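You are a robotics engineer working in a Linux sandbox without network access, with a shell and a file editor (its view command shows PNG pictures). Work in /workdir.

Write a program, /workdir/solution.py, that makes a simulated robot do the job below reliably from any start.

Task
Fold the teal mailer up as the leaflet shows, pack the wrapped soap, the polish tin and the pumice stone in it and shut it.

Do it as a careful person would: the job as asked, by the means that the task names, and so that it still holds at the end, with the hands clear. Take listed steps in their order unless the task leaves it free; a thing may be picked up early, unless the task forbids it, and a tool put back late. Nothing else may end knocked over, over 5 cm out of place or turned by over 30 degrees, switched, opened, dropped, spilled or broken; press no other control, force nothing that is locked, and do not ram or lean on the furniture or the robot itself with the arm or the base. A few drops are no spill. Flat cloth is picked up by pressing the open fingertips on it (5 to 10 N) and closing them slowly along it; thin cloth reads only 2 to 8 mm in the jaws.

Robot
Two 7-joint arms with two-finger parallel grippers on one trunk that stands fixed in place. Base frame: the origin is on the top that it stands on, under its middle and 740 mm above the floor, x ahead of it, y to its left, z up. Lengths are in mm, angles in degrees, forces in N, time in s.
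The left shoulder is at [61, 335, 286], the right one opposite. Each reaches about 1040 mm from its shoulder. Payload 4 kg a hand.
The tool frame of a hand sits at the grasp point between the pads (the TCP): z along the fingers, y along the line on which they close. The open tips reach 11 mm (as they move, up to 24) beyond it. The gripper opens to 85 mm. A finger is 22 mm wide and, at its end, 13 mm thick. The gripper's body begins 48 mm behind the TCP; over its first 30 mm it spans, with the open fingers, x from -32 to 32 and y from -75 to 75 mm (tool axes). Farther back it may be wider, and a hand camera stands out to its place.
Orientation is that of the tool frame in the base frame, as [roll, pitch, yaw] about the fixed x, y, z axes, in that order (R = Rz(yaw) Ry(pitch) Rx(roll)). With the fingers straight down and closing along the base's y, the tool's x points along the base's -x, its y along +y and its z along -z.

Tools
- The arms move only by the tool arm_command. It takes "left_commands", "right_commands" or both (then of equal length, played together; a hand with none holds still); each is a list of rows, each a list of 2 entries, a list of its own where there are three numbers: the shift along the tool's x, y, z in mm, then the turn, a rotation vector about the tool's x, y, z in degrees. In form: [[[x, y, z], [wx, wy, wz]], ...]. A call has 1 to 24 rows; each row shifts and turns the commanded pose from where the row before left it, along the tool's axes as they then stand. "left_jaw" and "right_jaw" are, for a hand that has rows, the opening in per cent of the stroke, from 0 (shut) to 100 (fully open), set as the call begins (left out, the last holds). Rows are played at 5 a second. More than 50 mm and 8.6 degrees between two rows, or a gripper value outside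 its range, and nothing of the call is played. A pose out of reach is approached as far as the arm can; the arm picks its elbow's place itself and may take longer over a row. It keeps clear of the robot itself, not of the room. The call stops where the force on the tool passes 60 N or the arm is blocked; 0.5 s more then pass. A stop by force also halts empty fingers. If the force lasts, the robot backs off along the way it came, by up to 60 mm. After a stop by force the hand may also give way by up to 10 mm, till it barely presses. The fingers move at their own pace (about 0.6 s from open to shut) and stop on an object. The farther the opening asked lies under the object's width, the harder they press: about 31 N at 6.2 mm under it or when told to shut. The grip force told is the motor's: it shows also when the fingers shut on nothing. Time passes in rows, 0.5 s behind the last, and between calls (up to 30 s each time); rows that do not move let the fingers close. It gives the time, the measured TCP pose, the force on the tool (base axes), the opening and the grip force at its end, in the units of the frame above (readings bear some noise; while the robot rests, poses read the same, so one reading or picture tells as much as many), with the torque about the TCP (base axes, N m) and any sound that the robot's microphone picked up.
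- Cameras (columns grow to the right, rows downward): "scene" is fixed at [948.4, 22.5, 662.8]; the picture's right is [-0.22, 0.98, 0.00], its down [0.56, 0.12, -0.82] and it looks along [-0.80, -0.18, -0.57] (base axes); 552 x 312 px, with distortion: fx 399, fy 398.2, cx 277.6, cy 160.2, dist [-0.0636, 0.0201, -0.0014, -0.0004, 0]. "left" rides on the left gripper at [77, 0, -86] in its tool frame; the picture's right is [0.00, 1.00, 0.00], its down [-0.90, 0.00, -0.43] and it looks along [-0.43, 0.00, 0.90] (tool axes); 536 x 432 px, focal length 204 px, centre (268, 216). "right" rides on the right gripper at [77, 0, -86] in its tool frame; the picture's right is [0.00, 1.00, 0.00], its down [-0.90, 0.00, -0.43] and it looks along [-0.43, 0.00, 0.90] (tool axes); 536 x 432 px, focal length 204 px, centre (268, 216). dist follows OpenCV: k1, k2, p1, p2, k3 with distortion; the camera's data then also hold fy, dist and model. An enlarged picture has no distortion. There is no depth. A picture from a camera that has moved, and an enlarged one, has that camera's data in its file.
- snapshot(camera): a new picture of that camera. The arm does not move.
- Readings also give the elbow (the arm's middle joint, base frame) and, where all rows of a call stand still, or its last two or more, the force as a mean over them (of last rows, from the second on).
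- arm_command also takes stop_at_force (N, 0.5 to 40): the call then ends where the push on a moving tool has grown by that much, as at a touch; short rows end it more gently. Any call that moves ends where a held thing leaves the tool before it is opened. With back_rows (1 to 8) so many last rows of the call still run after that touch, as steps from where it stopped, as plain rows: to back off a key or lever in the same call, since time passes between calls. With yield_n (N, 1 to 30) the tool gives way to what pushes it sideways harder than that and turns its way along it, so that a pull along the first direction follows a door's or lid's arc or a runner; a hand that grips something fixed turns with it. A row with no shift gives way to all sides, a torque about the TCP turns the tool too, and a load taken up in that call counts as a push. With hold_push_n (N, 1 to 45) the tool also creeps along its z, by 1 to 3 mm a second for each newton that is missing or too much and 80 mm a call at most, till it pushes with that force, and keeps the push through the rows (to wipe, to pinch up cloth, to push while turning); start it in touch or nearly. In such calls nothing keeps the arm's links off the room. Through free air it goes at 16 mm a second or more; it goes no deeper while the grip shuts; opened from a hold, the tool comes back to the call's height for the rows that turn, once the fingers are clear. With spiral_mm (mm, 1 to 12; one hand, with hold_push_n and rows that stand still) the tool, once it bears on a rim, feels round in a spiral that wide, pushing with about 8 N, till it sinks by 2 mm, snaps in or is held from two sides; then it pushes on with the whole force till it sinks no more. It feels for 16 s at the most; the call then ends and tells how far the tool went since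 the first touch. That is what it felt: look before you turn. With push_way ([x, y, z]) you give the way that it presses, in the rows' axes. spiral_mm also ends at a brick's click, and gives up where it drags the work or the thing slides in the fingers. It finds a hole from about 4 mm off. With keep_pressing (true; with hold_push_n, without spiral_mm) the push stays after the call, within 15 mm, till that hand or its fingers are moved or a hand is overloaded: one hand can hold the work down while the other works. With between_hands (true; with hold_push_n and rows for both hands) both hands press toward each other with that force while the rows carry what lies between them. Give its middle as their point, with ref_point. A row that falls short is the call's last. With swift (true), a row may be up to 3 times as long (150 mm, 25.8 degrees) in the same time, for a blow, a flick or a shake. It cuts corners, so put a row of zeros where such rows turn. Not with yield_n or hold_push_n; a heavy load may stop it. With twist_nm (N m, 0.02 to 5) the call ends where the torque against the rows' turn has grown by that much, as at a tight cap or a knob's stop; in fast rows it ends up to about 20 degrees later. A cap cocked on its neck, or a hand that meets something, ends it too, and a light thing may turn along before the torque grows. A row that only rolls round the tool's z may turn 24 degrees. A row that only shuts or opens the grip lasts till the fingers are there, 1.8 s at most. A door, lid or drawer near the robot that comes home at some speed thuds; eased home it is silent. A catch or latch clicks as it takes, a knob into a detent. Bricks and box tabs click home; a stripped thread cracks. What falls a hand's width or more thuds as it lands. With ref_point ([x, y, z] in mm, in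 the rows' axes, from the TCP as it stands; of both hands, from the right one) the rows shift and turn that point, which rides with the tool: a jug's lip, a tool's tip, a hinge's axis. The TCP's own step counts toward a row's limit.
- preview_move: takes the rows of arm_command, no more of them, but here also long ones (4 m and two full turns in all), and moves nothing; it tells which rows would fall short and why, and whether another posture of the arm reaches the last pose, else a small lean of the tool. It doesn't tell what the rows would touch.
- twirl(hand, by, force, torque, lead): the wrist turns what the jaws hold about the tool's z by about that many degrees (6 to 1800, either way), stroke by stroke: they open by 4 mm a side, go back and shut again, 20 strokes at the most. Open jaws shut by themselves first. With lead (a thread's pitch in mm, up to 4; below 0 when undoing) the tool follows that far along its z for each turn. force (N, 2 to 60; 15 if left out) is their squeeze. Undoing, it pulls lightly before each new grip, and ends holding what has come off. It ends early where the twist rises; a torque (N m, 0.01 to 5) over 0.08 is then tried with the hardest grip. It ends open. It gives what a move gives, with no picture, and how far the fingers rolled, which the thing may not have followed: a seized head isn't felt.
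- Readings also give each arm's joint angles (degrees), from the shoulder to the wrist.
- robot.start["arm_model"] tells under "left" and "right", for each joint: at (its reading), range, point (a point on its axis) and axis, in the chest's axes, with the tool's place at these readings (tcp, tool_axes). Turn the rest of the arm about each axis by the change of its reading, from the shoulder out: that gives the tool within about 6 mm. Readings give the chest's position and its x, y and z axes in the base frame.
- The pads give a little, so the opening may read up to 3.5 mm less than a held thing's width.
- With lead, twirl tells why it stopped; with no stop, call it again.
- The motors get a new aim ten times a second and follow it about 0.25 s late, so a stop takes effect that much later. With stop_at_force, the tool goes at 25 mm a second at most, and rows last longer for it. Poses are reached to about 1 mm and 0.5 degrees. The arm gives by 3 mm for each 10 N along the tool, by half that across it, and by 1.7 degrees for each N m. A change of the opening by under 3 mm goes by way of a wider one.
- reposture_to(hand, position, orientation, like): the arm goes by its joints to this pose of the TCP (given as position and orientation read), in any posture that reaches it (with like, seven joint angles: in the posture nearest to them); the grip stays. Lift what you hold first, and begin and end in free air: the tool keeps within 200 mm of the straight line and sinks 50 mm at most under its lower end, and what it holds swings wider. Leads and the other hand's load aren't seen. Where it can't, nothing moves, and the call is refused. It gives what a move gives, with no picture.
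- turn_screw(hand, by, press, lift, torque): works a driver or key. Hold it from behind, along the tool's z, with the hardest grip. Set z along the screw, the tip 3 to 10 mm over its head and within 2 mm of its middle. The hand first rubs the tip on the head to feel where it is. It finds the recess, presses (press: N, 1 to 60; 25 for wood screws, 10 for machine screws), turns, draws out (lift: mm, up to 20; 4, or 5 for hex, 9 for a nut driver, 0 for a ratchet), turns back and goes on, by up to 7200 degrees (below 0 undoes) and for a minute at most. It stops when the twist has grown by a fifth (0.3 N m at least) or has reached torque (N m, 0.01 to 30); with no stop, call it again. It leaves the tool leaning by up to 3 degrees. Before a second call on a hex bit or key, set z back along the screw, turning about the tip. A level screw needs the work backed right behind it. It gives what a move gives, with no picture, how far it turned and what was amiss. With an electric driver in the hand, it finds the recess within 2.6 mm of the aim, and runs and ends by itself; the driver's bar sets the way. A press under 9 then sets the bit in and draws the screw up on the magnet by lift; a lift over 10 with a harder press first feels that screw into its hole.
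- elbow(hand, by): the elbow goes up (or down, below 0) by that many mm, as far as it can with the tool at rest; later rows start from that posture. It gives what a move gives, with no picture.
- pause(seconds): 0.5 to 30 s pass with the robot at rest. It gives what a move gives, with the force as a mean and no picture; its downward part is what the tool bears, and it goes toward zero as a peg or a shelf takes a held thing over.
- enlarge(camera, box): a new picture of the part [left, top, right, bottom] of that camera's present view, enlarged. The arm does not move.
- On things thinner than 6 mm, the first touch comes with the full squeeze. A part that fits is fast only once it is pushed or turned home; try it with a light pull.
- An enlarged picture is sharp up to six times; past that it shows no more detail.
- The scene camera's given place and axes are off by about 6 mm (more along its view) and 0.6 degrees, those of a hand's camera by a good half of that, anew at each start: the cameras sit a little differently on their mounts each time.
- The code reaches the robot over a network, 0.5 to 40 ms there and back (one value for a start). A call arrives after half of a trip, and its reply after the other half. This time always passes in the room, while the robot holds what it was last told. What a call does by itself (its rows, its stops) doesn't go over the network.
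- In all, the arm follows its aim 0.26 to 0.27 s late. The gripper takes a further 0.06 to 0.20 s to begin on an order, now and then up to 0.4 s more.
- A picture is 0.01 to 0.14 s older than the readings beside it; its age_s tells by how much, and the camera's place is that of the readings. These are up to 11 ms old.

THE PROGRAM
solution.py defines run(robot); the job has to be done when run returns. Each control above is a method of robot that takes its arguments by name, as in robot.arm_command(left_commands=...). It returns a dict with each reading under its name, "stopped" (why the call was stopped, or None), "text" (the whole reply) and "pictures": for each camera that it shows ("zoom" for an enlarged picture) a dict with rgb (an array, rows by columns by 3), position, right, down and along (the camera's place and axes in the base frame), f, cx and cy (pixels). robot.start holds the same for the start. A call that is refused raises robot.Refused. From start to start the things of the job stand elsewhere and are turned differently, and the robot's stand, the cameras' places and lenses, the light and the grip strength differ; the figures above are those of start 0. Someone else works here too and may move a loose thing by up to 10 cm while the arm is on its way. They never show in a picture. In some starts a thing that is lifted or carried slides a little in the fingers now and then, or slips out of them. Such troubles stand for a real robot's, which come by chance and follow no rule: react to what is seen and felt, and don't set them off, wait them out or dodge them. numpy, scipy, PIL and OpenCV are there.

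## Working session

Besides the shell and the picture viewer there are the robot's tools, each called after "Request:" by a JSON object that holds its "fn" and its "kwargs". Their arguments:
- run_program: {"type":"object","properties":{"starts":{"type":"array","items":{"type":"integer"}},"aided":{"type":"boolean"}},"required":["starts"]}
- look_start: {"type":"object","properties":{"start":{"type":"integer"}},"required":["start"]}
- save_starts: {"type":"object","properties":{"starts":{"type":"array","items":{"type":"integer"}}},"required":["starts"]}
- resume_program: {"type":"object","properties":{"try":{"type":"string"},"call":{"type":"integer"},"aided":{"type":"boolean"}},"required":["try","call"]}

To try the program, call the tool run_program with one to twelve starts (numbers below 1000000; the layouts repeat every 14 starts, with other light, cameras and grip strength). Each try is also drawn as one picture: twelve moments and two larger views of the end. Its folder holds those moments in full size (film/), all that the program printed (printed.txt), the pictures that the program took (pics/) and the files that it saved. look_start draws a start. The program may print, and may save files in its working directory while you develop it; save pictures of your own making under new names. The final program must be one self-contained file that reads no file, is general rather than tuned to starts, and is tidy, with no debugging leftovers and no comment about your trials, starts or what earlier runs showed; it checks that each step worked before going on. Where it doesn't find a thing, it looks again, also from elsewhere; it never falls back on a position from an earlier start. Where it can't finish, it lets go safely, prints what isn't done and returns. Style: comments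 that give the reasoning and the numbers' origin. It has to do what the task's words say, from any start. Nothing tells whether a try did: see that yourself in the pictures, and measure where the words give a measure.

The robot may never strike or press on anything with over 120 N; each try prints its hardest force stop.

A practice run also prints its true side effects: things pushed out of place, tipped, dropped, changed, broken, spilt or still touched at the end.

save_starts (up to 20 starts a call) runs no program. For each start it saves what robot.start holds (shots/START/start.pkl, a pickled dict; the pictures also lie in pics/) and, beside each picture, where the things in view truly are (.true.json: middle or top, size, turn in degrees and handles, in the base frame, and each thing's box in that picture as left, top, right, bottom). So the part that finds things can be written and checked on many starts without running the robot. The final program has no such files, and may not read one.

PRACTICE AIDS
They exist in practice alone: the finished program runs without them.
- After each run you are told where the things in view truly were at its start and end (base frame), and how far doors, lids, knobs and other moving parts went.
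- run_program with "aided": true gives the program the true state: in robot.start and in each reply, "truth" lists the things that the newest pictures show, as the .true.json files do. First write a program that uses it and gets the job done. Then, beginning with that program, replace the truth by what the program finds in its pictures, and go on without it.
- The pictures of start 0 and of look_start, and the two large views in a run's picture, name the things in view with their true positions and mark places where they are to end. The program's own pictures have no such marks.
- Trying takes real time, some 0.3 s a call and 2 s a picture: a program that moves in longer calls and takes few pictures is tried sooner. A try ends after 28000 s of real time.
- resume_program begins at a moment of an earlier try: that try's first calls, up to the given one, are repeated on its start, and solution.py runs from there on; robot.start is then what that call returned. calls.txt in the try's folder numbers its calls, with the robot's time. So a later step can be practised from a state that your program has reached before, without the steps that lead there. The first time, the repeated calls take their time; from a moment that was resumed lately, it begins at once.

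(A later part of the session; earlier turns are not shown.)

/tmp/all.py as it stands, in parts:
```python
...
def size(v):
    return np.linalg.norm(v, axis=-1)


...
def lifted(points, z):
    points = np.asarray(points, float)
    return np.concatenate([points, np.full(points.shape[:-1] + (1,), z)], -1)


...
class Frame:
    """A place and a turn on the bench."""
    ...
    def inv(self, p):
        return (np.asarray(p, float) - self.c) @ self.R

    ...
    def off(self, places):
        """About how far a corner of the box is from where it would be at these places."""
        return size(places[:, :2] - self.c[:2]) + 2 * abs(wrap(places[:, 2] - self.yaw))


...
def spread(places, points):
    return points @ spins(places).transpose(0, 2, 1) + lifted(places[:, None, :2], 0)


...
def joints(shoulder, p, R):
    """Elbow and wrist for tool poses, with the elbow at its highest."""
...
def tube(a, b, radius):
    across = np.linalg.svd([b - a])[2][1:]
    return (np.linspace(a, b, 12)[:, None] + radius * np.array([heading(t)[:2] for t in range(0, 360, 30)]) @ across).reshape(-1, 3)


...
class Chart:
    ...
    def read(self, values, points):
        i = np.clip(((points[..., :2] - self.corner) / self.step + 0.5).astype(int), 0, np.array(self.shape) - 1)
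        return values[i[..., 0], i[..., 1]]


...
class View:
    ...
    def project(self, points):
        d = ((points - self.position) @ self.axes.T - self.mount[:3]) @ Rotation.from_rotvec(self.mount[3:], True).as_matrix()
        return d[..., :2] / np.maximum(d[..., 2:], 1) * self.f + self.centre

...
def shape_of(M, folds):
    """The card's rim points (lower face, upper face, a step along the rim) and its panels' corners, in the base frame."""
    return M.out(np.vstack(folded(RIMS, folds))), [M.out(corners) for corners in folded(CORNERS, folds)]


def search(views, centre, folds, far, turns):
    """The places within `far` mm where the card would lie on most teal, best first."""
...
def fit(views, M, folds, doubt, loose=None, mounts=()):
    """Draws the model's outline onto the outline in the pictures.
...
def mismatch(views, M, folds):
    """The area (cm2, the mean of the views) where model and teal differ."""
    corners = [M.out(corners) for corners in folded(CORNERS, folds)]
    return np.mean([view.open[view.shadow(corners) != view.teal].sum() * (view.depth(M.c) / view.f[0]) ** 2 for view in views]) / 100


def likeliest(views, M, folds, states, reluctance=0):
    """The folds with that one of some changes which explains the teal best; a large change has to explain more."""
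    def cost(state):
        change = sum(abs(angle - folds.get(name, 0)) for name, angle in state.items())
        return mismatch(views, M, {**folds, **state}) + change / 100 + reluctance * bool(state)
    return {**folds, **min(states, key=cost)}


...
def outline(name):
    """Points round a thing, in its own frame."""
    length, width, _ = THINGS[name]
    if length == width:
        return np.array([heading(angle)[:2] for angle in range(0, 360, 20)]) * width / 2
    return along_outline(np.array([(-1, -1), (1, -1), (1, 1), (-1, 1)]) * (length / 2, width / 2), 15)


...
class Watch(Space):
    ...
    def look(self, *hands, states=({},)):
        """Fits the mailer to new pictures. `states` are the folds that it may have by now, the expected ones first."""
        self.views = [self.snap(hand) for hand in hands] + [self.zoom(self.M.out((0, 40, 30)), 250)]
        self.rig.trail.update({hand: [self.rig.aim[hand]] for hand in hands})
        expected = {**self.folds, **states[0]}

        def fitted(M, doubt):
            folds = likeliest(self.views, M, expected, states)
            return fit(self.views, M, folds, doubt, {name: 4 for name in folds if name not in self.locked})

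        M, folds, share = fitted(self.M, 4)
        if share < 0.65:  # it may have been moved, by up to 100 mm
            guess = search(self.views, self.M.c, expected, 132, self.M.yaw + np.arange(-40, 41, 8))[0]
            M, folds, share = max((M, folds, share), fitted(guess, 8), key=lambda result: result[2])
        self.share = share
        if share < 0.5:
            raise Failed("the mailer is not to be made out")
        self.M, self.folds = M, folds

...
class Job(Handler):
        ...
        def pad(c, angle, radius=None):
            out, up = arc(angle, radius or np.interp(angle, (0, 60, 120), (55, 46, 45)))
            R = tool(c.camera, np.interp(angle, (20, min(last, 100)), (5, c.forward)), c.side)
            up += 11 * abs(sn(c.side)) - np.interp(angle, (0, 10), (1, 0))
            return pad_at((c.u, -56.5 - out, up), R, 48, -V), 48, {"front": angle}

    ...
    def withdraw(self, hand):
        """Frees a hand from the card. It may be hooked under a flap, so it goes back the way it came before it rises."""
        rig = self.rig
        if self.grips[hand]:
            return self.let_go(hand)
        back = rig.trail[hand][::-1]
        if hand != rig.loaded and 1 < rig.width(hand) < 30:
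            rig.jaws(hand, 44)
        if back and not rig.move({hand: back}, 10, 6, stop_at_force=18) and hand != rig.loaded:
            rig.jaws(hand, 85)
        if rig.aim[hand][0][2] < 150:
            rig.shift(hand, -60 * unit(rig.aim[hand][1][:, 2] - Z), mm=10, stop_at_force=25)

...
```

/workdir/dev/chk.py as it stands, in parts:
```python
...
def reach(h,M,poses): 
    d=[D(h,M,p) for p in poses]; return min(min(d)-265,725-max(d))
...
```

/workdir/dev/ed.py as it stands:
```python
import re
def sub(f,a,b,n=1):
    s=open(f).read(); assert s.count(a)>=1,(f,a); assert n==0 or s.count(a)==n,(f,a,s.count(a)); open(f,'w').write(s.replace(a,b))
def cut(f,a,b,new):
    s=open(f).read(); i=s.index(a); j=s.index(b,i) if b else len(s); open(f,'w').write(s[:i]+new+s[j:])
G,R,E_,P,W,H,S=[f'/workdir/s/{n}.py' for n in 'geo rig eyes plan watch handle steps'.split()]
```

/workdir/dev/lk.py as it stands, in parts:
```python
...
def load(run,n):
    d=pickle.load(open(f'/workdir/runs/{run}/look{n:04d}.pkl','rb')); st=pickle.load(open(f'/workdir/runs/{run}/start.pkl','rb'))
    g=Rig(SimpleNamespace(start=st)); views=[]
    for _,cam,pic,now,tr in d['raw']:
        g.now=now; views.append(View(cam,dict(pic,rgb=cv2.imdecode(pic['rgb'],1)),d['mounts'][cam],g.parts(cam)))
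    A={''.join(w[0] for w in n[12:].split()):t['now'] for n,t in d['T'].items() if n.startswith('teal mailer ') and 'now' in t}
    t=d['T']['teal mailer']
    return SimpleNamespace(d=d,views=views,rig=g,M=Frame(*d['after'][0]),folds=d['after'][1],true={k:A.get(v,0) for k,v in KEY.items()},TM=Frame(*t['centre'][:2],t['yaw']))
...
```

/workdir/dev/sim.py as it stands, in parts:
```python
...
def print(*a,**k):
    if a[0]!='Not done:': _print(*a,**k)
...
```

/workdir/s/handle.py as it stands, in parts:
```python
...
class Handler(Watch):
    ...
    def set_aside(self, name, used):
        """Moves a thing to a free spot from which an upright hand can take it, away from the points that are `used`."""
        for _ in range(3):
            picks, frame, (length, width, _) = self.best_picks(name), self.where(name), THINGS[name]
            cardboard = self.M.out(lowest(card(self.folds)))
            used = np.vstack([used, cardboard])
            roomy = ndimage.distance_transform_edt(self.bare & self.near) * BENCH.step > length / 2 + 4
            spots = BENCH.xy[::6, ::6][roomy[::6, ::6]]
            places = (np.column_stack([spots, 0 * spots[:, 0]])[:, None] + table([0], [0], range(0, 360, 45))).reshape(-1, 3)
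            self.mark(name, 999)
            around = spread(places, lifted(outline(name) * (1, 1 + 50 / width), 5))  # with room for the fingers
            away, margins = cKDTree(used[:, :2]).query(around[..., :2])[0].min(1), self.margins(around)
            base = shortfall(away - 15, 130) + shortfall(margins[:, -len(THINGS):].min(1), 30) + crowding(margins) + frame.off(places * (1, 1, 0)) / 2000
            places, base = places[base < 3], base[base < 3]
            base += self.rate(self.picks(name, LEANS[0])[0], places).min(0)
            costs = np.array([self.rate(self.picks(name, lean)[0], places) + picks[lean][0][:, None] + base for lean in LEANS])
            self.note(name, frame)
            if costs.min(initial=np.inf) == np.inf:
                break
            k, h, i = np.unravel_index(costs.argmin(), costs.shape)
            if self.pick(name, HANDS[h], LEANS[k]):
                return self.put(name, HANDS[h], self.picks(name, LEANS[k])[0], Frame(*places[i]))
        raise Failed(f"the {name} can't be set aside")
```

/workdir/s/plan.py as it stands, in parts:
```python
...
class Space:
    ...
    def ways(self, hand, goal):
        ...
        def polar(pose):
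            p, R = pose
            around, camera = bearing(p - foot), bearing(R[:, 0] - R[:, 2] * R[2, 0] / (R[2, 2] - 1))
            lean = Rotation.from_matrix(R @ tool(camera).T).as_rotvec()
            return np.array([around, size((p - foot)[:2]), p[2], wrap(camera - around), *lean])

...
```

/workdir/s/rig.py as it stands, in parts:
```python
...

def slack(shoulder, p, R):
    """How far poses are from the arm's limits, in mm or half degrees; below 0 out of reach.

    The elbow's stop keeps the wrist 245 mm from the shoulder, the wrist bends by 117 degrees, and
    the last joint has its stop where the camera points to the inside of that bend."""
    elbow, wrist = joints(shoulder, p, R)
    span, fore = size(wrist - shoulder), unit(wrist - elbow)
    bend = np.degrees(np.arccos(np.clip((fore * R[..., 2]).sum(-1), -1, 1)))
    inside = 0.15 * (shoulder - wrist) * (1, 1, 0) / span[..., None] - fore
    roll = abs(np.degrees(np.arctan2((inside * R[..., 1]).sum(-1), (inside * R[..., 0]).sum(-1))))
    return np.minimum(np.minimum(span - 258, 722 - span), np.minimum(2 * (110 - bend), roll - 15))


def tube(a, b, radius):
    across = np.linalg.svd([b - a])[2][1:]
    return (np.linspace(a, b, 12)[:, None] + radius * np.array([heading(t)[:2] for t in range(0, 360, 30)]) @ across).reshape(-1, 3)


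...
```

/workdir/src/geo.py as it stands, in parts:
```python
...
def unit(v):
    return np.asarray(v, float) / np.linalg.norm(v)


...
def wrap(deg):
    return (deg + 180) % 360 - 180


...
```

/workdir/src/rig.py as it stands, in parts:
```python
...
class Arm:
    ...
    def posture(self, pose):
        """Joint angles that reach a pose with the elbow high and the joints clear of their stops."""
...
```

```bash
cd /workdir && cat dev/lk.py dev/dbg.py | head -80; sed -n 70,140p dev/tail.py
```

```text
# offline: how well do saved looks tell hypotheses apart
import sys,glob,time
src=''.join(open(f'/workdir/s/{f}.py').read() for f in ('geo','rig','eyes','plan','watch','handle','steps'))
exec(compile(src,'/tmp/all.py','exec')); exec(open('/workdir/dev/dbg.py').read())
KEY={'front':'fw','back':'bw','lid':'l','tuck':'tf'}
for s_,c_ in((1,'r'),(-1,'l')):
    for n_,k_ in(('front ear','fe'),('back ear','be'),('outer','ow'),('top','wt'),('inner','iw'),('wing','lw')): KEY[n_,s_]=c_+k_
def load(run,n):
    d=pickle.load(open(f'/workdir/runs/{run}/look{n:04d}.pkl','rb')); st=pickle.load(open(f'/workdir/runs/{run}/start.pkl','rb'))
    g=Rig(SimpleNamespace(start=st)); views=[]
    for _,cam,pic,now,tr in d['raw']:
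        g.now=now; views.append(View(cam,dict(pic,rgb=cv2.imdecode(pic['rgb'],1)),d['mounts'][cam],g.parts(cam)))
    A={''.join(w[0] for w in n[12:].split()):t['now'] for n,t in d['T'].items() if n.startswith('teal mailer ') and 'now' in t}
    t=d['T']['teal mailer']
    return SimpleNamespace(d=d,views=views,rig=g,M=Frame(*d['after'][0]),folds=d['after'][1],true={k:A.get(v,0) for k,v in KEY.items()},TM=Frame(*t['centre'][:2],t['yaw']))
def draw(views,M,folds,out,scale=1.5):
    ims=[]
    for v in views:
        im=cv2.resize(np.uint8(v.rgb*(0.6+0.4*v.open[...,None])),None,fx=scale,fy=scale)
        for c in shape_of(M,folds)[1]: cv2.polylines(im,[np.int32(v.project(c[:len(c)//2])*scale)],True,(255,255,0),1)
        ims.append(im)
    H=max(i.shape[0] for i in ims); cv2.imwrite(out,np.hstack([np.pad(i,((0,H-i.shape[0]),(0,0),(0,0))) for i in ims])[...,::-1])
if __name__=='__main__':
    run=sys.argv[1]
    for n in map(int,sys.argv[2:]):
        L=load(run,n); print('look',n); t=time.time()
        for name in ('front','back','lid',('front ear',1),('back ear',1),('front ear',-1),('back ear',-1),('outer',1)):
            an=np.arange(-30,111,20); m=np.array([[mismatch([v],L.M,{**L.folds,name:a}) for a in an] for v in L.views]); m0=np.array([mismatch([v],L.M,L.folds) for v in L.views])
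            print(f'{KEY[name]:4} true {L.true[name]:4.0f}',*(m-m0[:,None]).round(1))
        print(m0,time.time()-t); draw(L.views,L.M,L.folds,f'/tmp/l{n}.png')

import pickle
np.set_printoptions(precision=1, suppress=True, linewidth=200)
def st0(n): return pickle.load(open(f'/workdir/shots/{n}/start.pkl','rb'))
def truth(r,name):
    for t in r.get('truth') or []:
        if t['name']==name: return t
def true_frame(r):
    t=truth(r,'teal mailer'); return t and Frame(*t['centre'][:2],t['yaw'])
def ab(r,*keys):
    a={''.join(w[0] for w in t['name'][12:].split()):t['now'] for t in r.get('truth') or [] if t['name'].startswith('teal mailer ') and 'now' in t}
    t=truth(r,'teal mailer')
    return (f"M={t['centre']},{t['yaw']},{t['tilt']} " if t else '')+' '.join(f"{k}={a.get(k)}" for k in keys)
def patch(robot,n):
    s=st0(n)
    for k in('arm_model','chest axes','chest position','pictures'):
        if not robot.start.get(k): robot.start[k]=s[k]
def zoom(robot,P,mm,cam='scene'):
    p=robot.start['pictures'][cam]; d=np.array(P)-p['position']; z=d@p['along']; x=p['cx']+p['f']*(d@p['right'])/z; y=p['cy']+p['f']*(d@p['down'])/z
    w=mm*p['f']/z; H,W=p['rgb'].shape[:2]; h=w*H/W
    return robot.enlarge(camera=cam,box=[int(max(0,x-w)),int(max(0,y-h)),int(min(W,x+w)),int(min(H,y+h))])

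def fixp(p):
    return {k:Frame(*r) for k,r in p.items()} if isinstance(p,dict) else {k:Frame({'w':53,'t':-51,'e':2}['w' if 'soap' in k else 't' if 'tin' in k else 'e'],5,90) for k in p}
        if frame and t and traceback.extract_stack()[-2].name in('spot','survey'): log('   see',name,frame.row[0],'true',t['centre'],t['yaw'])
    def save(s):
        d={k:v for k,v in vars(s).items() if k not in('rig','views','scene','raw','tap','M','things','beside','bare','near','k','load','attempted','tried','res')}
        d['packed']={k:f.row[0] for k,f in s.packed.items()}
        pickle.dump((s.tap.n,d,s.M.row[0],{k:f and f.row[0] for k,f in s.things.items()},s.rig.aim,s.tap.T,s.tap.A),open(f'state{s.k:02d}.pkl','wb'))
        if not os.path.exists('world.pkl'): pickle.dump((s.beside.astype(np.float16),s.bare,s.near),open('world.pkl','wb'))
    def restore(s,d,k):
        s.tap.n,v,M,things,aim,s.tap.T,s.tap.A=pickle.load(open(f'/workdir/{d}/state{k:02d}.pkl','rb')); vars(s).update(v); s.M=Frame(*M); s.rig.aim=aim; pk=fixp(s.packed); s.packed={}
        b,s.bare,s.near=pickle.load(open(f'/workdir/{d}/world.pkl','rb')); s.beside=np.float32(b)
        for n,r in things.items(): s.note(n,None if r is None else Frame(*r))
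        s.scene.mount=s.mounts['scene']; s.packed=pk
    def complete(s,stage):
        s.g=getattr(s,'g',0)+1
        if RESUME and not getattr(s,'res',0):
            if s.g<pickle.load(open(f'/workdir/{RESUME[0]}/state{RESUME[1]:02d}.pkl','rb'))[1]['g']: return True
            s.restore(*RESUME); s.k=RESUME[1]-1; s.res=1
        if s.g>STOP: return False
        return super().complete(stage)
    def attempt(s,step):
        s.k+=1
        if s.bare is not None: s.save()
        log(f'=== {s.k} {step.name} call {s.tap.n} t {s.tap.t:.0f} cpu {time.process_time():.0f}'); return super().attempt(step)
    def reassess(s):
        s.look(fn=super().reassess)
    def slid(s,*a):
        r=super().slid(*a); t=s.tap.T[a[0]]; log('   slid',r.round(1),'true',(np.array(t['centre'])-s.rig.pose(s.rig.loaded)[0]).round(),t.get('tilt')); return r
    def inspect(s,*a):
        super().inspect(*a); log('   lies',s.packed.get(a[0]) and s.packed[a[0]].row[0]); t=s.tap.T.get('teal mailer'); M=Frame(*t['centre'][:2],t['yaw'])
        log('   packed',*[(n[-5:],M.inv([*s.tap.T[n]['centre'][:2],0])[:2].round().tolist(),s.tap.T[n]['centre'][2:],round(s.tap.T[n]['yaw']-M.yaw)) for n in s.packed])
    def recover(s,*a):
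        log('FAILED',sys.exc_info()[1]); return super().recover(*a)
_run=run
def run(robot):
    if RESUME:
        s=pickle.load(open(f'/workdir/{RESUME[0]}/start.pkl','rb'))
        for k in('arm_model','chest axes','chest position','pictures'): robot.start[k]=s[k]
    pickle.dump(robot.start,open('start.pkl','wb'))
    tap=Tap(robot)
    try: _run(tap)
    finally: print('calls',tap.n,'pics',tap.pics,'t',round(tap.t),'cpu',round(time.process_time()))
```

```bash
cd /workdir && cat > /tmp/v.py <<'E'
import sys; A=sys.argv[1:]; __name__='x'; exec(open('/workdir/dev/lk.py').read())
rows=[]
for n in A[1:]:
    L=load(A[0],int(n)); ims=[]
    for v in L.views[-4:]:
        im=np.uint8(v.rgb*(0.6+0.4*v.open[...,None])).copy()
        cs_,_=cv2.findContours(np.uint8(v.teal),cv2.RETR_LIST,cv2.CHAIN_APPROX_NONE); cv2.drawContours(im,cs_,-1,(255,0,0),1)
        for c in shape_of(L.M,L.folds)[1]: cv2.polylines(im,[np.int32(v.project(c[:len(c)//2]))],True,(255,255,0),1)
        ims.append(cv2.resize(im,None,fx=432/im.shape[0],fy=432/im.shape[0]))
    rows.append(np.hstack(ims))
W=max(r.shape[1] for r in rows); cv2.imwrite('/tmp/v.png',np.vstack([np.pad(r,((0,0),(0,W-r.shape[1]),(0,0))) for r in rows])[...,::-1])
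E
cp /tmp/v.py dev/v.py; python3 dev/v.py 070_start36 358 369
```

```text
(no output)
```

View /tmp/v.png

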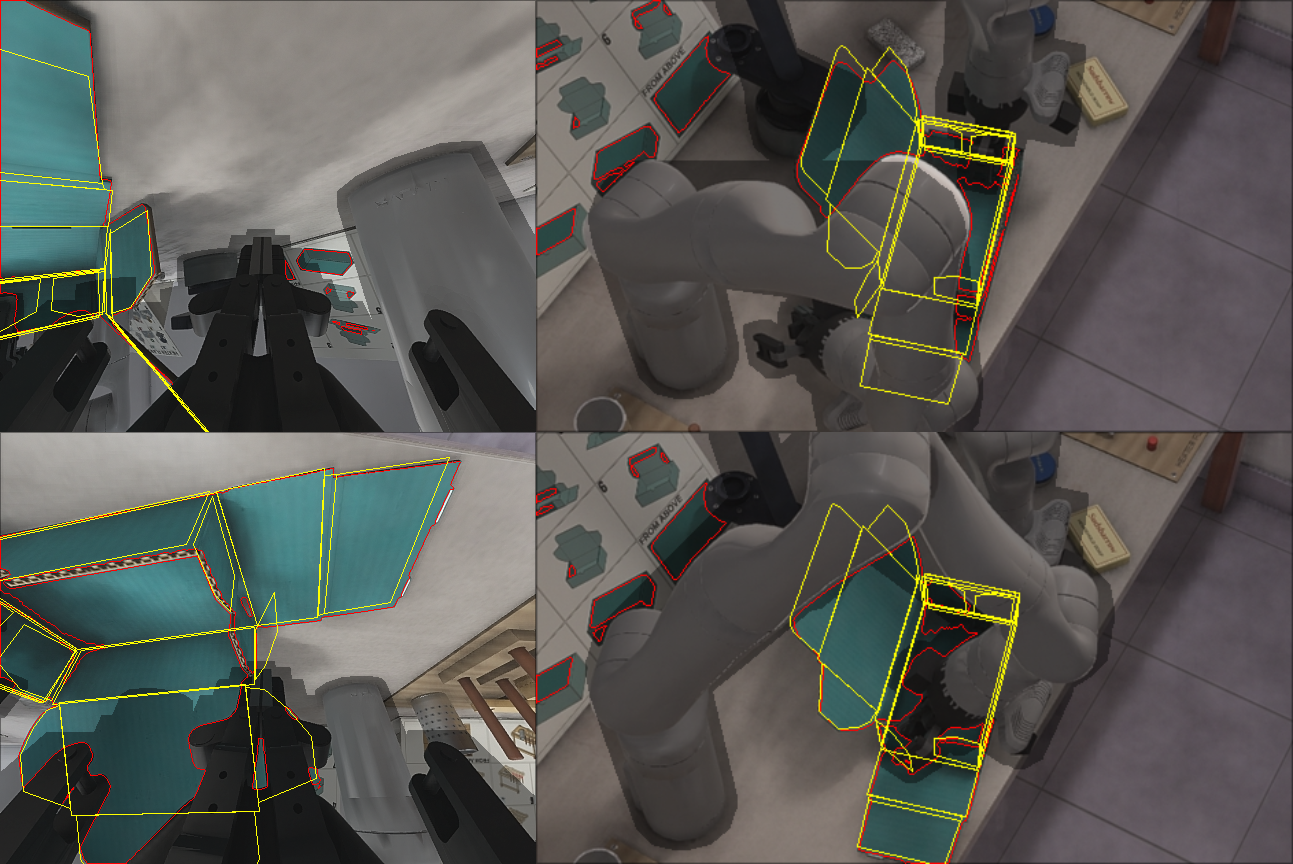

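```bash
cd /workdir && cp -r s backup/s_070 && python3 - <<'E'
exec(open('dev/ed.py').read())
sub(W,'''        M, folds, share = fitted(self.M, 4)
        if share < 0.65:  # it may have been moved, by up to 100 mm
            guess = search(self.views, self.M.c, expected, 132, self.M.yaw + np.arange(-40, 41, 8))[0]
            M, folds, share = max((M, folds, share), fitted(guess, 8), key=lambda result: result[2])
        self.share = share
        if share < 0.5:
''','''        (M, folds, share), loose = fitted(self.M, 4), not any(self.grips.values())
        if share < 0.65 and loose:  # it may have been moved, by up to 100 mm
            elsewhere = fitted(search(self.views, self.M.c, expected, 132, self.M.yaw + np.arange(-40, 41, 8))[0], 8)
            M, folds, share = elsewhere if elsewhere[2] > share + 0.1 else (M, folds, share)
        if self.M.off(M.row)[0] > 8:  # the folds were judged from the wrong place
            M, folds, share = fitted(M, 3)
        self.share = share
        if share < (0.5 if loose else 0.35):
''')
sub(S,"back = rig.trail[hand][::-1]\n","back = rig.trail[hand][::-1] * (hand != rig.loaded)\n")
sub(S,"stop_at_force=18) and hand != rig.loaded:","stop_at_force=18):")
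sub(H,"around = spread(places, lifted(outline(name) * (1, 1 + 50 / width), 5))  # with room for the fingers",
      "around = spread(places, lifted(np.vstack([outline(name) * (1, k) for k in (0, 1 + 50 / width)]), 5))  # with room for the fingers")
E
cat > dev/lb.py <<'E'
# offline benchmark of look on saved pickles
import sys; A=sys.argv[1:]; __name__='x'; exec(open('/workdir/dev/lk.py').read())
import re
for run in A:
    out=[]
    for f in sorted(glob.glob(f'/workdir/runs/{run}/look*.pkl')):
        n=int(f[-8:-4]); L=load(run,n)
        if len(L.views)>3: continue
        M0,f0,locked=L.d['before']; M0=Frame(*M0); exp={**f0,**L.d['k'].get('states',[{}])[0]}; st=L.d['k'].get('states',[{}])
        folds=likeliest(L.views,M0,exp,st); M,folds,share=fit(L.views,M0,folds,4,{k:4 for k in folds if k not in locked})
        e=L.TM.inv(M.c)[:2]; e0=L.TM.inv(M0.c)[:2]
        if share<0.68 or size(e)>4.5: print(run,n,'before',e0.round(),round(M0.yaw-L.TM.yaw,1),'after',e.round(),round(M.yaw-L.TM.yaw,1),'share %.2f'%share,'mis %.0f'%mismatch(L.views,M,folds))
E
OMP_NUM_THREADS=1 python3 dev/lb.py 070_start36 070_start32 070_start3 & OMP_NUM_THREADS=1 python3 dev/sim.py 13 -t -v -s3 2>&1 | cut -c1-220 | head -60; wait
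```

```text
070_start36 116 before [-1.  0.] 0.1 after [-1.  2.] 0.8 share 0.68 mis 39
070_start36 338 before [-0. -1.] 0.0 after [-4.  0.] 0.1 share 0.61 mis 35
070_start36 358 before [-2.  2.] 0.3 after [-1.  6.] 1.1 share 0.51 mis 76
070_start36 363 before [15.  9.] 1.5 after [14.  9.] 1.5 share 0.47 mis 78
070_start36 449 before [-3.  2.] 0.0 after [-3.  1.] -0.7 share 0.65 mis 52
070_start36 625 before [0. 6.] 0.2 after [-1.  9.] 0.3 share 0.78 mis 93
070_start36 632 before [-1.  8.] 0.3 after [-1. 10.] 0.3 share 0.78 mis 81
070_start36 642 before [-1. 10.] 0.3 after [0. 6.] 0.8 share 0.64 mis 65
070_start36 647 before [0. 6.] 0.8 after [1. 8.] 0.6 share 0.69 mis 63
070_start36 848 before [-1. -3.] -1.1 after [-0.  5.] -0.4 share 0.77 mis 91
070_start36 885 before [-2.  0.] 0.3 after [-1.  6.] -0.1 share 0.78 mis 111
070_start36 891 before [-1.  6.] -0.1 after [-0.  6.] 0.1 share 0.72 mis 215
070_start36 900 before [1. 5.] 0.1 after [-1.  5.] 0.1 share 0.71 mis 190
070_start36 923 before [-0.  4.] 1.1 after [1. 6.] 0.0 share 0.79 mis 207
070_start32 601 before [0. 0.] -0.3 after [1. 6.] 0.4 share 0.74 mis 94
070_start32 635 before [-1.  0.] 1.3 after [0. 5.] 0.2 share 0.70 mis 142
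070_start3 520 before [-0.  1.] -0.3 after [1. 7.] -0.5 share 0.66 mis 64
070_start3 525 before [1. 7.] -0.5 after [1. 5.] -0.2 share 0.73 mis 65
070_start3 690 before [-1. -0.] 1.1 after [-1.  6.] 0.4 share 0.76 mis 102
070_start3 732 before [-0.  0.] -0.3 after [ 1. -0.] 0.0 share 0.60 mis 206
== layout 13 [ 270. -368.   89.]
      plan 2.91 at [ 224.5 -412.9   89.5]  right [u=40 cam=180 sid=0 for=25] hold [u=70 v=29 cam=-90 for=0 sid=30] 3.9s
      !! slack left -11 let_go 1242
      plan 1.54 at [ 224.5 -412.9   89.5] stay right [u=40 cam=180 sid=0 for=25] hold [u=70 v=29 cam=-90 for=0 sid=30] 1.5s
  lift the front wall    1.54 r 6s carryL(0.5)->[225, -413, 89]
      plan 1.21 at [ 224.5 -412.9   89.5] stay right [u=-70 cam=180 sid=0 for=25] hold [u=20 v=25 cam=-90 for=0 sid=30] 2.0s
  fold the front wall    1.21 r 2s
      plan 6.78 at [ 292.8 -218.6   59.5]  right [u=-70 v=-56.5 cam=0 for=0 sid=15] hold [u=50 v=88 cam=90 for=-16 sid=20] 5.2s
      plan 5.68 at [ 292.8 -218.6   59.5]  right [u=-70 v=-56.5 cam=0 for=0 sid=15] hold [u=50 v=88 cam=90 for=-16 sid=20] 5.1s
      plan 4.53 at [ 292.8 -218.6   59.5]  right [u=-35 v=-56.5 cam=0 for=0 sid=15] hold [u=80 v=88 cam=90 for=-16 sid=20] 5.9s
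      plan 3.43 at [ 292.8 -218.6   59.5]  right [u=-35 v=-56.5 cam=0 for=0 sid=15] hold [u=80 v=88 cam=90 for=-16 sid=20] 5.8s
      plan 2.40 at [ 292.8 -218.6   59.5] stay right [u=-35 v=-56.5 cam=0 for=0 sid=15] hold [u=80 v=88 cam=90 for=-16 sid=20] 4.5s
NO WAY left from [502.  75. 270.] -90 to [256. -95.  55.] 150 [ 0.1 -0.4 -0.9] partner [ 327. -272.   52.] [-0.1 -0.2 -1. ] u=-35 v=-56.5 cam=0 for=0 sid=15 [ 292.8 -218.6   59.5]
   slack -2(67,28)@0.8 mast 217(270,217)@0.9 rods 2(114,10)@0.6 arm 126(215,155)@0.5 card 27(30,27)@0.9 hand 30(30,30)@0.0
   slack -10(67,28)@0.7 mast 217(270,217)@0.9 rods 2(114,10)@0.6 arm 139(215,155)@0.5 card 27(30,27)@0.9 hand 30(30,30)@0.0
   slack -12(67,28)@0.7 mast 217(270,217)@1.0 rods 10(114,10)@1.0 arm 132(215,155)@0.5 card 27(30,27)@1.0 hand 30(30,30)@0.0
   slack -12(67,28)@0.8 mast 217(270,217)@0.9 rods 10(114,10)@0.9 arm 110(215,155)@0.7 card 27(30,27)@0.9 hand 30(30,30)@0.0
   slack -13(67,28)@0.8 mast 217(270,217)@1.0 rods 10(114,10)@1.0 arm 92(215,155)@0.5 card 27(30,27)@1.0 hand 30(30,30)@0.0
   slack -14(67,28)@0.7 mast 217(270,217)@1.0 rods 10(114,10)@1.0 arm 155(215,155)@0.9 card 27(30,27)@1.0 hand 30(30,30)@0.0
   slack -14(67,28)@0.8 mast 217(270,217)@1.0 rods 10(114,10)@1.0 arm 155(215,155)@0.9 card 27(30,27)@1.0 hand 30(30,30)@0.0
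   slack -11(67,28)@0.8 mast 217(270,217)@0.9 rods 10(114,10)@0.9 arm 61(215,155)@0.5 card 27(30,27)@0.9 hand 24(30,30)@0.6
   slack -12(67,28)@0.8 mast 217(270,217)@1.0 rods 10(114,10)@1.0 arm 37(215,155)@0.5 card 27(30,27)@1.0 hand -7(30,30)@0.5
   slack -14(67,28)@0.8 mast 217(270,217)@1.0 rods 10(114,10)@1.0 arm 131(215,155)@0.4 card 27(30,27)@1.0 hand 30(30,30)@0.0
   slack -10(67,28)@0.8 mast 217(270,217)@0.9 rods 10(114,10)@0.7 arm 126(215,155)@0.8 card 27(30,27)@0.9 hand 30(30,30)@0.0
   slack -12(67,28)@0.7 mast 217(270,217)@1.0 rods 10(114,10)@1.0 arm 155(215,155)@0.9 card 27(30,27)@1.0 hand 30(30,30)@0.0
   slack -13(67,28)@0.8 mast 217(270,217)@1.0 rods 10(114,10)@1.0 arm 106(215,155)@0.7 card 27(30,27)@1.0 hand 30(30,30)@0.0
   slack -13(67,28)@0.8 mast 217(270,217)@1.0 rods 10(114,10)@1.0 arm 19(215,155)@0.6 card 27(30,27)@1.0 hand -10(30,30)@0.5
Could not raise the back wall: the left hand finds no way
  raise the back wall    2.40 r 41s stone->[-58, -586]  soap->[62, -634] h tin->[-34, -658] carryL(0.4)->[293, -219, 60]
      plan 2.45 at [ 292.8 -218.6   59.5] stay right [u=-70 v=-56.5 cam=0 for=0 sid=15] hold [u=50 v=88 cam=90 for=-16 sid=20] 5.7s
NO WAY left from [502.  75. 270.] -90 to [ 241. -121.   55.] 150 [ 0.1 -0.4 -0.9] partner [ 309. -302.   52.] [-0.1 -0.2 -1. ] u=-70 v=-56.5 cam=0 for=0 sid=15 [ 292.8 -218.6   59.5]
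   slack -11(67,15)@0.9 mast 206(270,206)@0.9 rods 10(114,38)@0.5 arm 139(249,157)@0.6 card 27(30,27)@0.9 hand 30(30,30)@0.0
   slack -11(67,15)@0.8 mast 205(270,206)@0.9 rods 15(114,38)@0.6 arm 150(249,157)@0.6 card 27(30,27)@0.9 hand 30(30,30)@0.0
   slack -12(67,15)@0.8 mast 205(270,206)@0.9 rods 26(114,38)@0.9 arm 143(249,157)@0.5 card 27(30,27)@1.0 hand 30(30,30)@0.0
   slack -13(67,15)@0.8 mast 206(270,206)@0.9 rods 38(114,38)@0.9 arm 112(249,157)@0.7 card 27(30,27)@0.9 hand 30(30,30)@0.0
   slack -14(67,15)@0.9 mast 206(270,206)@1.0 rods 38(114,38)@0.9 arm 96(249,157)@0.5 card 27(30,27)@1.0 hand 30(30,30)@0.0
   slack -12(67,15)@0.8 mast 205(270,206)@0.9 rods 26(114,38)@0.9 arm 157(249,157)@0.9 card 27(30,27)@1.0 hand 30(30,30)@0.0
   slack -12(67,15)@0.8 mast 205(270,206)@0.9 rods 26(114,38)@0.9 arm 157(249,157)@0.9 card 27(30,27)@1.0 hand 30(30,30)@0.0
   slack -11(67,15)@0.8 mast 205(270,206)@0.9 rods 26(114,38)@0.8 arm 73(249,157)@0.6 card 27(30,27)@0.9 hand 29(30,30)@0.7
   slack -13(67,15)@0.9 mast 206(270,206)@1.0 rods 38(114,38)@0.9 arm 46(249,157)@0.5 card 27(30,27)@1.0 hand -3(30,30)@0.6
   slack -12(67,15)@0.8 mast 205(270,206)@0.9 rods 26(114,38)@0.9 arm 137(249,157)@0.4 card 27(30,27)@1.0 hand 30(30,30)@0.0
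   slack -12(67,15)@0.8 mast 206(270,206)@0.9 rods 18(114,38)@0.6 arm 128(249,157)@0.8 card 27(30,27)@0.9 hand 30(30,30)@0.0
   slack -12(67,15)@0.8 mast 205(270,206)@0.9 rods 26(114,38)@0.9 arm 157(249,157)@0.9 card 27(30,27)@1.0 hand 30(30,30)@0.0
   slack -14(67,15)@0.9 mast 206(270,206)@1.0 rods 38(114,38)@0.9 arm 108(249,157)@0.7 card 27(30,27)@1.0 hand 30(30,30)@0.0
   slack -11(67,15)@0.8 mast 205(270,206)@0.9 rods 26(114,38)@0.9 arm 27(249,157)@0.6 card 27(30,27)@1.0 hand -3(30,30)@0.6
Could not raise the back wall: the left hand finds no way
  raise the back wall    2.45 r 7s
      plan 2.69 at [ 292.8 -218.6   59.5] stay right [u=35 v=-56.5 cam=0 for=0 sid=0] hold [u=80 v=88 cam=135 for=-16 sid=40] 5.9s
NO WAY left from [502.  75. 270.] -90 to [261. -89.  52.] -177 [-0.1 -0.7 -0.7] partner [ 359. -217.   50.] [ 0.  0. -1.] u=35 v=-56.5 cam=0 for=0 sid=0 [ 292.8 -218.6   59.5]
   slack -14(67,31)@0.7 mast 246(270,246)@0.9 rods -2(114,6)@0.5 arm 174(230,210)@0.5 card 26(30,26)@0.9 hand 30(30,30)@0.0
   slack -8(67,31)@0.6 mast 246(270,246)@0.9 rods -2(114,6)@0.6 arm 202(230,210)@0.3 card 26(30,26)@0.9 hand 30(30,30)@0.0
   slack -14(67,31)@0.5 mast 246(270,246)@0.9 rods -2(114,6)@0.6 arm 210(230,210)@0.9 card 26(30,26)@0.9 hand 30(30,30)@0.0
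   slack -8(67,31)@0.7 mast 246(270,246)@0.9 rods 6(114,6)@0.9 arm 146(230,210)@0.7 card 26(30,26)@0.9 hand 30(30,30)@0.0
   slack -13(67,31)@0.7 mast 246(270,246)@1.0 rods 6(114,6)@1.0 arm 131(230,210)@0.5 card 26(30,26)@1.0 hand 30(30,30)@0.0
   slack -12(67,31)@0.4 mast 246(270,246)@1.0 rods -2(114,6)@0.7 arm 210(230,210)@1.0 card 26(30,26)@1.0 hand 30(30,30)@0.0
   slack -10(67,31)@0.4 mast 246(270,246)@1.0 rods -2(114,6)@0.7 arm 210(230,210)@1.0 card 26(30,26)@1.0 hand 30(30,30)@0.0
   slack -10(67,31)@0.7 mast 246(270,246)@1.0 rods -2(114,6)@0.7 arm 140(230,210)@0.5 card 26(30,26)@1.0 hand 30(30,30)@0.0
   slack -8(67,31)@0.7 mast 246(270,246)@1.0 rods 6(114,6)@1.0 arm 88(230,210)@0.5 card 26(30,26)@1.0 hand -1(30,30)@0.5
   slack -14(67,31)@0.5 mast 246(270,246)@1.0 rods -2(114,6)@0.8 arm 210(230,210)@1.0 card 26(30,26)@1.0 hand 30(30,30)@0.0
   slack -11(67,31)@0.7 mast 246(270,246)@0.9 rods -2(114,6)@0.6 arm 167(230,210)@0.8 card 26(30,26)@0.9 hand 30(30,30)@0.0
```

```bash
cd /workdir && python3 - <<'E'
exec(open('dev/ed.py').read())
cut(G,'def slack(shoulder, p, R):','def tube(a, b, radius):','''def posture(shoulder, p, R):
    """The wrist's distance from the shoulder, its bend, and its roll from where the camera is on the outside of that bend."""
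    elbow, wrist = joints(shoulder, p, R)
    span, fore = size(wrist - shoulder), unit(wrist - elbow)
    outside = fore + 0.15 * (wrist - shoulder) * (1, 1, 0) / span[..., None]
    x, y = ((outside * R[..., i]).sum(-1) for i in (0, 1))
    return span, np.degrees(np.arccos(np.clip((fore * R[..., 2]).sum(-1), -1, 1))), np.degrees(np.arctan2(y, x))


def slack(shoulder, p, R):
    """How far poses are from the arm's limits, in mm or about half degrees; below 0 out of reach.

    The elbow's stop keeps the wrist 245 mm from the shoulder, the wrist bends by 117 degrees and rolls by 175."""
    span, bend, roll = posture(shoulder, p, R)
    return np.minimum(np.minimum(span - 258, 722 - span), np.minimum(2 * (110 - bend), 165 - abs(roll)))


''')
sub(P,'''            return np.array([around, size((p - foot)[:2]), p[2], wrap(camera - around), *lean])''',
'''            roll = posture(self.rig.shoulder[hand], p, R)[2]  # tells on which side of the last joint's stop it is
            return np.array([around, size((p - foot)[:2]), p[2], roll + wrap(camera - around - roll), *lean])''')
E
grep -n "def tube" -B3 -A3 s/geo.py; OMP_NUM_THREADS=1 python3 dev/sim.py 13 -t 2>&1 | cut -c1-200 | head -30 &  OMP_NUM_THREADS=1 python3 dev/sim.py 7 -t 2>&1 | cut -c1-200 | awk '/^   slack/{if(n++>3)next} !/^   slack/{n=0} 1' > /tmp/o7; wait; cat /tmp/o7
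```

```text
== layout 13 [ 270. -368.   89.]
      !! slack left -11 let_go 1242
  lift the front wall    1.54 r 8s carryL(0.5)->[225, -413, 89]
NO WAY left from [502.  75. 270.] -90 to [256. -95.  55.] 150 [ 0.1 -0.4 -0.9] partner [ 327. -272.   52.] [-0.1 -0.2 -1. ] u=-35 v=-56.5 cam=0 for=0 sid=15 [ 292.8 -218.6   59.5]
   slack -2(67,28)@0.8 mast 217(270,217)@0.9 rods 2(114,10)@0.6 arm 126(215,155)@0.5 card 27(30,27)@0.9 hand 30(30,30)@0.0
   slack -10(67,28)@0.7 mast 217(270,217)@0.9 rods 2(114,10)@0.6 arm 139(215,155)@0.5 card 27(30,27)@0.9 hand 30(30,30)@0.0
   slack -12(67,28)@0.7 mast 217(270,217)@1.0 rods 10(114,10)@1.0 arm 132(215,155)@0.5 card 27(30,27)@1.0 hand 30(30,30)@0.0
   slack -12(67,28)@0.8 mast 217(270,217)@0.9 rods 10(114,10)@0.9 arm 110(215,155)@0.7 card 27(30,27)@0.9 hand 30(30,30)@0.0
   slack -13(67,28)@0.8 mast 217(270,217)@1.0 rods 10(114,10)@1.0 arm 92(215,155)@0.5 card 27(30,27)@1.0 hand 30(30,30)@0.0
   slack -14(67,28)@0.7 mast 217(270,217)@1.0 rods 10(114,10)@1.0 arm 155(215,155)@0.9 card 27(30,27)@1.0 hand 30(30,30)@0.0
   slack -14(67,28)@0.8 mast 217(270,217)@1.0 rods 10(114,10)@1.0 arm 155(215,155)@0.9 card 27(30,27)@1.0 hand 30(30,30)@0.0
   slack -11(67,28)@0.8 mast 217(270,217)@0.9 rods 10(114,10)@0.9 arm 61(215,155)@0.5 card 27(30,27)@0.9 hand 24(30,30)@0.6
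   slack -12(67,28)@0.8 mast 217(270,217)@1.0 rods 10(114,10)@1.0 arm 37(215,155)@0.5 card 27(30,27)@1.0 hand -7(30,30)@0.5
   slack -14(67,28)@0.8 mast 217(270,217)@1.0 rods 10(114,10)@1.0 arm 131(215,155)@0.4 card 27(30,27)@1.0 hand 30(30,30)@0.0
   slack -10(67,28)@0.8 mast 217(270,217)@0.9 rods 10(114,10)@0.7 arm 126(215,155)@0.8 card 27(30,27)@0.9 hand 30(30,30)@0.0
   slack -12(67,28)@0.7 mast 217(270,217)@1.0 rods 10(114,10)@1.0 arm 155(215,155)@0.9 card 27(30,27)@1.0 hand 30(30,30)@0.0
   slack -13(67,28)@0.8 mast 217(270,217)@1.0 rods 10(114,10)@1.0 arm 106(215,155)@0.7 card 27(30,27)@1.0 hand 30(30,30)@0.0
   slack -13(67,28)@0.8 mast 217(270,217)@1.0 rods 10(114,10)@1.0 arm 19(215,155)@0.6 card 27(30,27)@1.0 hand -10(30,30)@0.5
Could not raise the back wall: the left hand finds no way
  raise the back wall    2.40 r 40s stone->[-58, -586]  soap->[62, -634] h tin->[-34, -658] carryL(0.4)->[293, -219, 60]
NO WAY left from [502.  75. 270.] -90 to [ 241. -121.   55.] 150 [ 0.1 -0.4 -0.9] partner [ 309. -302.   52.] [-0.1 -0.2 -1. ] u=-70 v=-56.5 cam=0 for=0 sid=15 [ 292.8 -218.6   59.5]
   slack -11(67,15)@0.9 mast 206(270,206)@0.9 rods 10(114,38)@0.5 arm 139(249,157)@0.6 card 27(30,27)@0.9 hand 30(30,30)@0.0
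   slack -11(67,15)@0.8 mast 205(270,206)@0.9 rods 15(114,38)@0.6 arm 150(249,157)@0.6 card 27(30,27)@0.9 hand 30(30,30)@0.0
   slack -12(67,15)@0.8 mast 205(270,206)@0.9 rods 26(114,38)@0.9 arm 143(249,157)@0.5 card 27(30,27)@1.0 hand 30(30,30)@0.0
   slack -13(67,15)@0.8 mast 206(270,206)@0.9 rods 38(114,38)@0.9 arm 112(249,157)@0.7 card 27(30,27)@0.9 hand 30(30,30)@0.0
   slack -14(67,15)@0.9 mast 206(270,206)@1.0 rods 38(114,38)@0.9 arm 96(249,157)@0.5 card 27(30,27)@1.0 hand 30(30,30)@0.0
   slack -12(67,15)@0.8 mast 205(270,206)@0.9 rods 26(114,38)@0.9 arm 157(249,157)@0.9 card 27(30,27)@1.0 hand 30(30,30)@0.0
   slack -12(67,15)@0.8 mast 205(270,206)@0.9 rods 26(114,38)@0.9 arm 157(249,157)@0.9 card 27(30,27)@1.0 hand 30(30,30)@0.0
   slack -11(67,15)@0.8 mast 205(270,206)@0.9 rods 26(114,38)@0.8 arm 73(249,157)@0.6 card 27(30,27)@0.9 hand 29(30,30)@0.7
   slack -13(67,15)@0.9 mast 206(270,206)@1.0 rods 38(114,38)@0.9 arm 46(249,157)@0.5 card 27(30,27)@1.0 hand -3(30,30)@0.6
== layout 7 [ 166. -194.   46.]
  lift the front wall    0.93 r 6s carryL(0.2)->[196, -194, 46]
  fold the front wall    2.14 r 6s carryL(0.2)->[226, -179, 46]
NO WAY left from [382.  54.  65.] -41 to [ -58. -250.  120.] 180 [ 0.  0. -1.] partner [ 192. -822.  270.] [ 0.  0. -1.] None [ 225.9 -179.3   45.7]
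   slack 86(148,86)@0.9 mast 4(260,4)@0.9 feet -2(307,23)@0.8 arm 34(401,43)@0.8 card 30(30,30)@0.0 hand 30(30,30)@0.0
   slack 86(148,86)@0.9 mast 4(260,4)@1.0 feet -2(307,23)@0.8 arm 32(401,43)@0.8 card 30(30,30)@0.0 hand 30(30,30)@0.0
   slack 73(148,86)@0.9 mast 4(260,4)@1.0 feet -37(307,23)@0.7 arm 12(401,43)@0.7 card 30(30,30)@0.0 hand 30(30,30)@0.0
   slack 73(148,86)@0.9 mast 4(260,4)@1.0 feet -2(307,23)@0.8 arm 42(401,43)@0.9 card 30(30,30)@0.0 hand 30(30,30)@0.0
NO WAY left from [382.  54.  65.] -41 to [ -58. -250.  120.] 180 [ 0.  0. -1.] partner [ 192. -822.  270.] [ 0.  0. -1.] None [ 225.9 -179.3   45.7]
   slack 86(148,86)@0.9 mast 4(260,4)@0.9 feet -2(307,23)@0.8 arm 34(401,43)@0.8 card 30(30,30)@0.0 hand 30(30,30)@0.0
   slack 86(148,86)@0.9 mast 4(260,4)@1.0 feet -2(307,23)@0.8 arm 32(401,43)@0.8 card 30(30,30)@0.0 hand 30(30,30)@0.0
   slack 73(148,86)@0.9 mast 4(260,4)@1.0 feet -37(307,23)@0.7 arm 12(401,43)@0.7 card 30(30,30)@0.0 hand 30(30,30)@0.0
   slack 73(148,86)@0.9 mast 4(260,4)@1.0 feet -2(307,23)@0.8 arm 42(401,43)@0.9 card 30(30,30)@0.0 hand 30(30,30)@0.0
Could not raise the back wall: the left hand finds no way
  raise the back wall    3.97 r 9s
NO WAY left from [382.  54.  65.] -41 to [ -58. -250.  120.] 180 [ 0.  0. -1.] partner [ 192. -822.  270.] [ 0.  0. -1.] None [ 225.9 -179.3   45.7]
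   slack 86(148,86)@0.9 mast 4(260,4)@0.9 feet -2(307,23)@0.8 arm 34(401,43)@0.8 card 30(30,30)@0.0 hand 30(30,30)@0.0
   slack 86(148,86)@0.9 mast 4(260,4)@1.0 feet -2(307,23)@0.8 arm 32(401,43)@0.8 card 30(30,30)@0.0 hand 30(30,30)@0.0
   slack 73(148,86)@0.9 mast 4(260,4)@1.0 feet -37(307,23)@0.7 arm 12(401,43)@0.7 card 30(30,30)@0.0 hand 30(30,30)@0.0
   slack 73(148,86)@0.9 mast 4(260,4)@1.0 feet -2(307,23)@0.8 arm 42(401,43)@0.9 card 30(30,30)@0.0 hand 30(30,30)@0.0
NO WAY left from [382.  54.  65.] -41 to [ -58. -250.  120.] 180 [ 0.  0. -1.] partner [ 192. -822.  270.] [ 0.  0. -1.] None [ 225.9 -179.3   45.7]
   slack 86(148,86)@0.9 mast 4(260,4)@0.9 feet -2(307,23)@0.8 arm 34(401,43)@0.8 card 30(30,30)@0.0 hand 30(30,30)@0.0
   slack 86(148,86)@0.9 mast 4(260,4)@1.0 feet -2(307,23)@0.8 arm 32(401,43)@0.8 card 30(30,30)@0.0 hand 30(30,30)@0.0
   slack 73(148,86)@0.9 mast 4(260,4)@1.0 feet -37(307,23)@0.7 arm 12(401,43)@0.7 card 30(30,30)@0.0 hand 30(30,30)@0.0
   slack 73(148,86)@0.9 mast 4(260,4)@1.0 feet -2(307,23)@0.8 arm 42(401,43)@0.9 card 30(30,30)@0.0 hand 30(30,30)@0.0
Could not raise the back wall: the left hand finds no way
  raise the back wall    3.97 r 12s
NO WAY left from [382.  54.  65.] -41 to [ -58. -250.  120.] 180 [ 0.  0. -1.] partner [ 192. -822.  270.] [ 0.  0. -1.] None [ 225.9 -179.3   45.7]
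   slack 86(148,86)@0.9 mast 4(260,4)@0.9 feet -2(307,23)@0.8 arm 34(401,43)@0.8 card 30(30,30)@0.0 hand 30(30,30)@0.0
   slack 86(148,86)@0.9 mast 4(260,4)@1.0 feet -2(307,23)@0.8 arm 32(401,43)@0.8 card 30(30,30)@0.0 hand 30(30,30)@0.0
   slack 73(148,86)@0.9 mast 4(260,4)@1.0 feet -37(307,23)@0.7 arm 12(401,43)@0.7 card 30(30,30)@0.0 hand 30(30,30)@0.0
   slack 73(148,86)@0.9 mast 4(260,4)@1.0 feet -2(307,23)@0.8 arm 42(401,43)@0.9 card 30(30,30)@0.0 hand 30(30,30)@0.0
NO WAY left from [382.  54.  65.] -41 to [ -58. -250.  120.] 180 [ 0.  0. -1.] partner [ 192. -822.  270.] [ 0.  0. -1.] None [ 225.9 -179.3   45.7]
   slack 86(148,86)@0.9 mast 4(260,4)@0.9 feet -2(307,23)@0.8 arm 34(401,43)@0.8 card 30(30,30)@0.0 hand 30(30,30)@0.0
   slack 86(148,86)@0.9 mast 4(260,4)@1.0 feet -2(307,23)@0.8 arm 32(401,43)@0.8 card 30(30,30)@0.0 hand 30(30,30)@0.0
   slack 73(148,86)@0.9 mast 4(260,4)@1.0 feet -37(307,23)@0.7 arm 12(401,43)@0.7 card 30(30,30)@0.0 hand 30(30,30)@0.0
   slack 73(148,86)@0.9 mast 4(260,4)@1.0 feet -2(307,23)@0.8 arm 42(401,43)@0.9 card 30(30,30)@0.0 hand 30(30,30)@0.0
Could not raise the back wall: the left hand finds no way
  raise the back wall    3.97 r 14s
NO WAY left from [382.  54.  65.] -41 to [ -58. -250.  120.] 180 [ 0.  0. -1.] partner [ 192. -822.  270.] [ 0.  0. -1.] None [ 225.9 -179.3   45.7]
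   slack 86(148,86)@0.9 mast 4(260,4)@0.9 feet -2(307,23)@0.8 arm 34(401,43)@0.8 card 30(30,30)@0.0 hand 30(30,30)@0.0
   slack 86(148,86)@0.9 mast 4(260,4)@1.0 feet -2(307,23)@0.8 arm 32(401,43)@0.8 card 30(30,30)@0.0 hand 30(30,30)@0.0
   slack 73(148,86)@0.9 mast 4(260,4)@1.0 feet -37(307,23)@0.7 arm 12(401,43)@0.7 card 30(30,30)@0.0 hand 30(30,30)@0.0
   slack 73(148,86)@0.9 mast 4(260,4)@1.0 feet -2(307,23)@0.8 arm 42(401,43)@0.9 card 30(30,30)@0.0 hand 30(30,30)@0.0
NO WAY left from [382.  54.  65.] -41 to [ -58. -250.  120.] 180 [ 0.  0. -1.] partner [ 192. -822.  270.] [ 0.  0. -1.] None [ 225.9 -179.3   45.7]
   slack 86(148,86)@0.9 mast 4(260,4)@0.9 feet -2(307,23)@0.8 arm 34(401,43)@0.8 card 30(30,30)@0.0 hand 30(30,30)@0.0
   slack 86(148,86)@0.9 mast 4(260,4)@1.0 feet -2(307,23)@0.8 arm 32(401,43)@0.8 card 30(30,30)@0.0 hand 30(30,30)@0.0
   slack 73(148,86)@0.9 mast 4(260,4)@1.0 feet -37(307,23)@0.7 arm 12(401,43)@0.7 card 30(30,30)@0.0 hand 30(30,30)@0.0
   slack 73(148,86)@0.9 mast 4(260,4)@1.0 feet -2(307,23)@0.8 arm 42(401,43)@0.9 card 30(30,30)@0.0 hand 30(30,30)@0.0
Could not raise the back wall: the left hand finds no way
  raise the back wall    3.97 r 11s
  cpu 58 robot 164Traceback (most recent call last):
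  File "<stdin>", line 2, in <module>
  File "<string>", line 5, in cut
ValueError: substring not found
```

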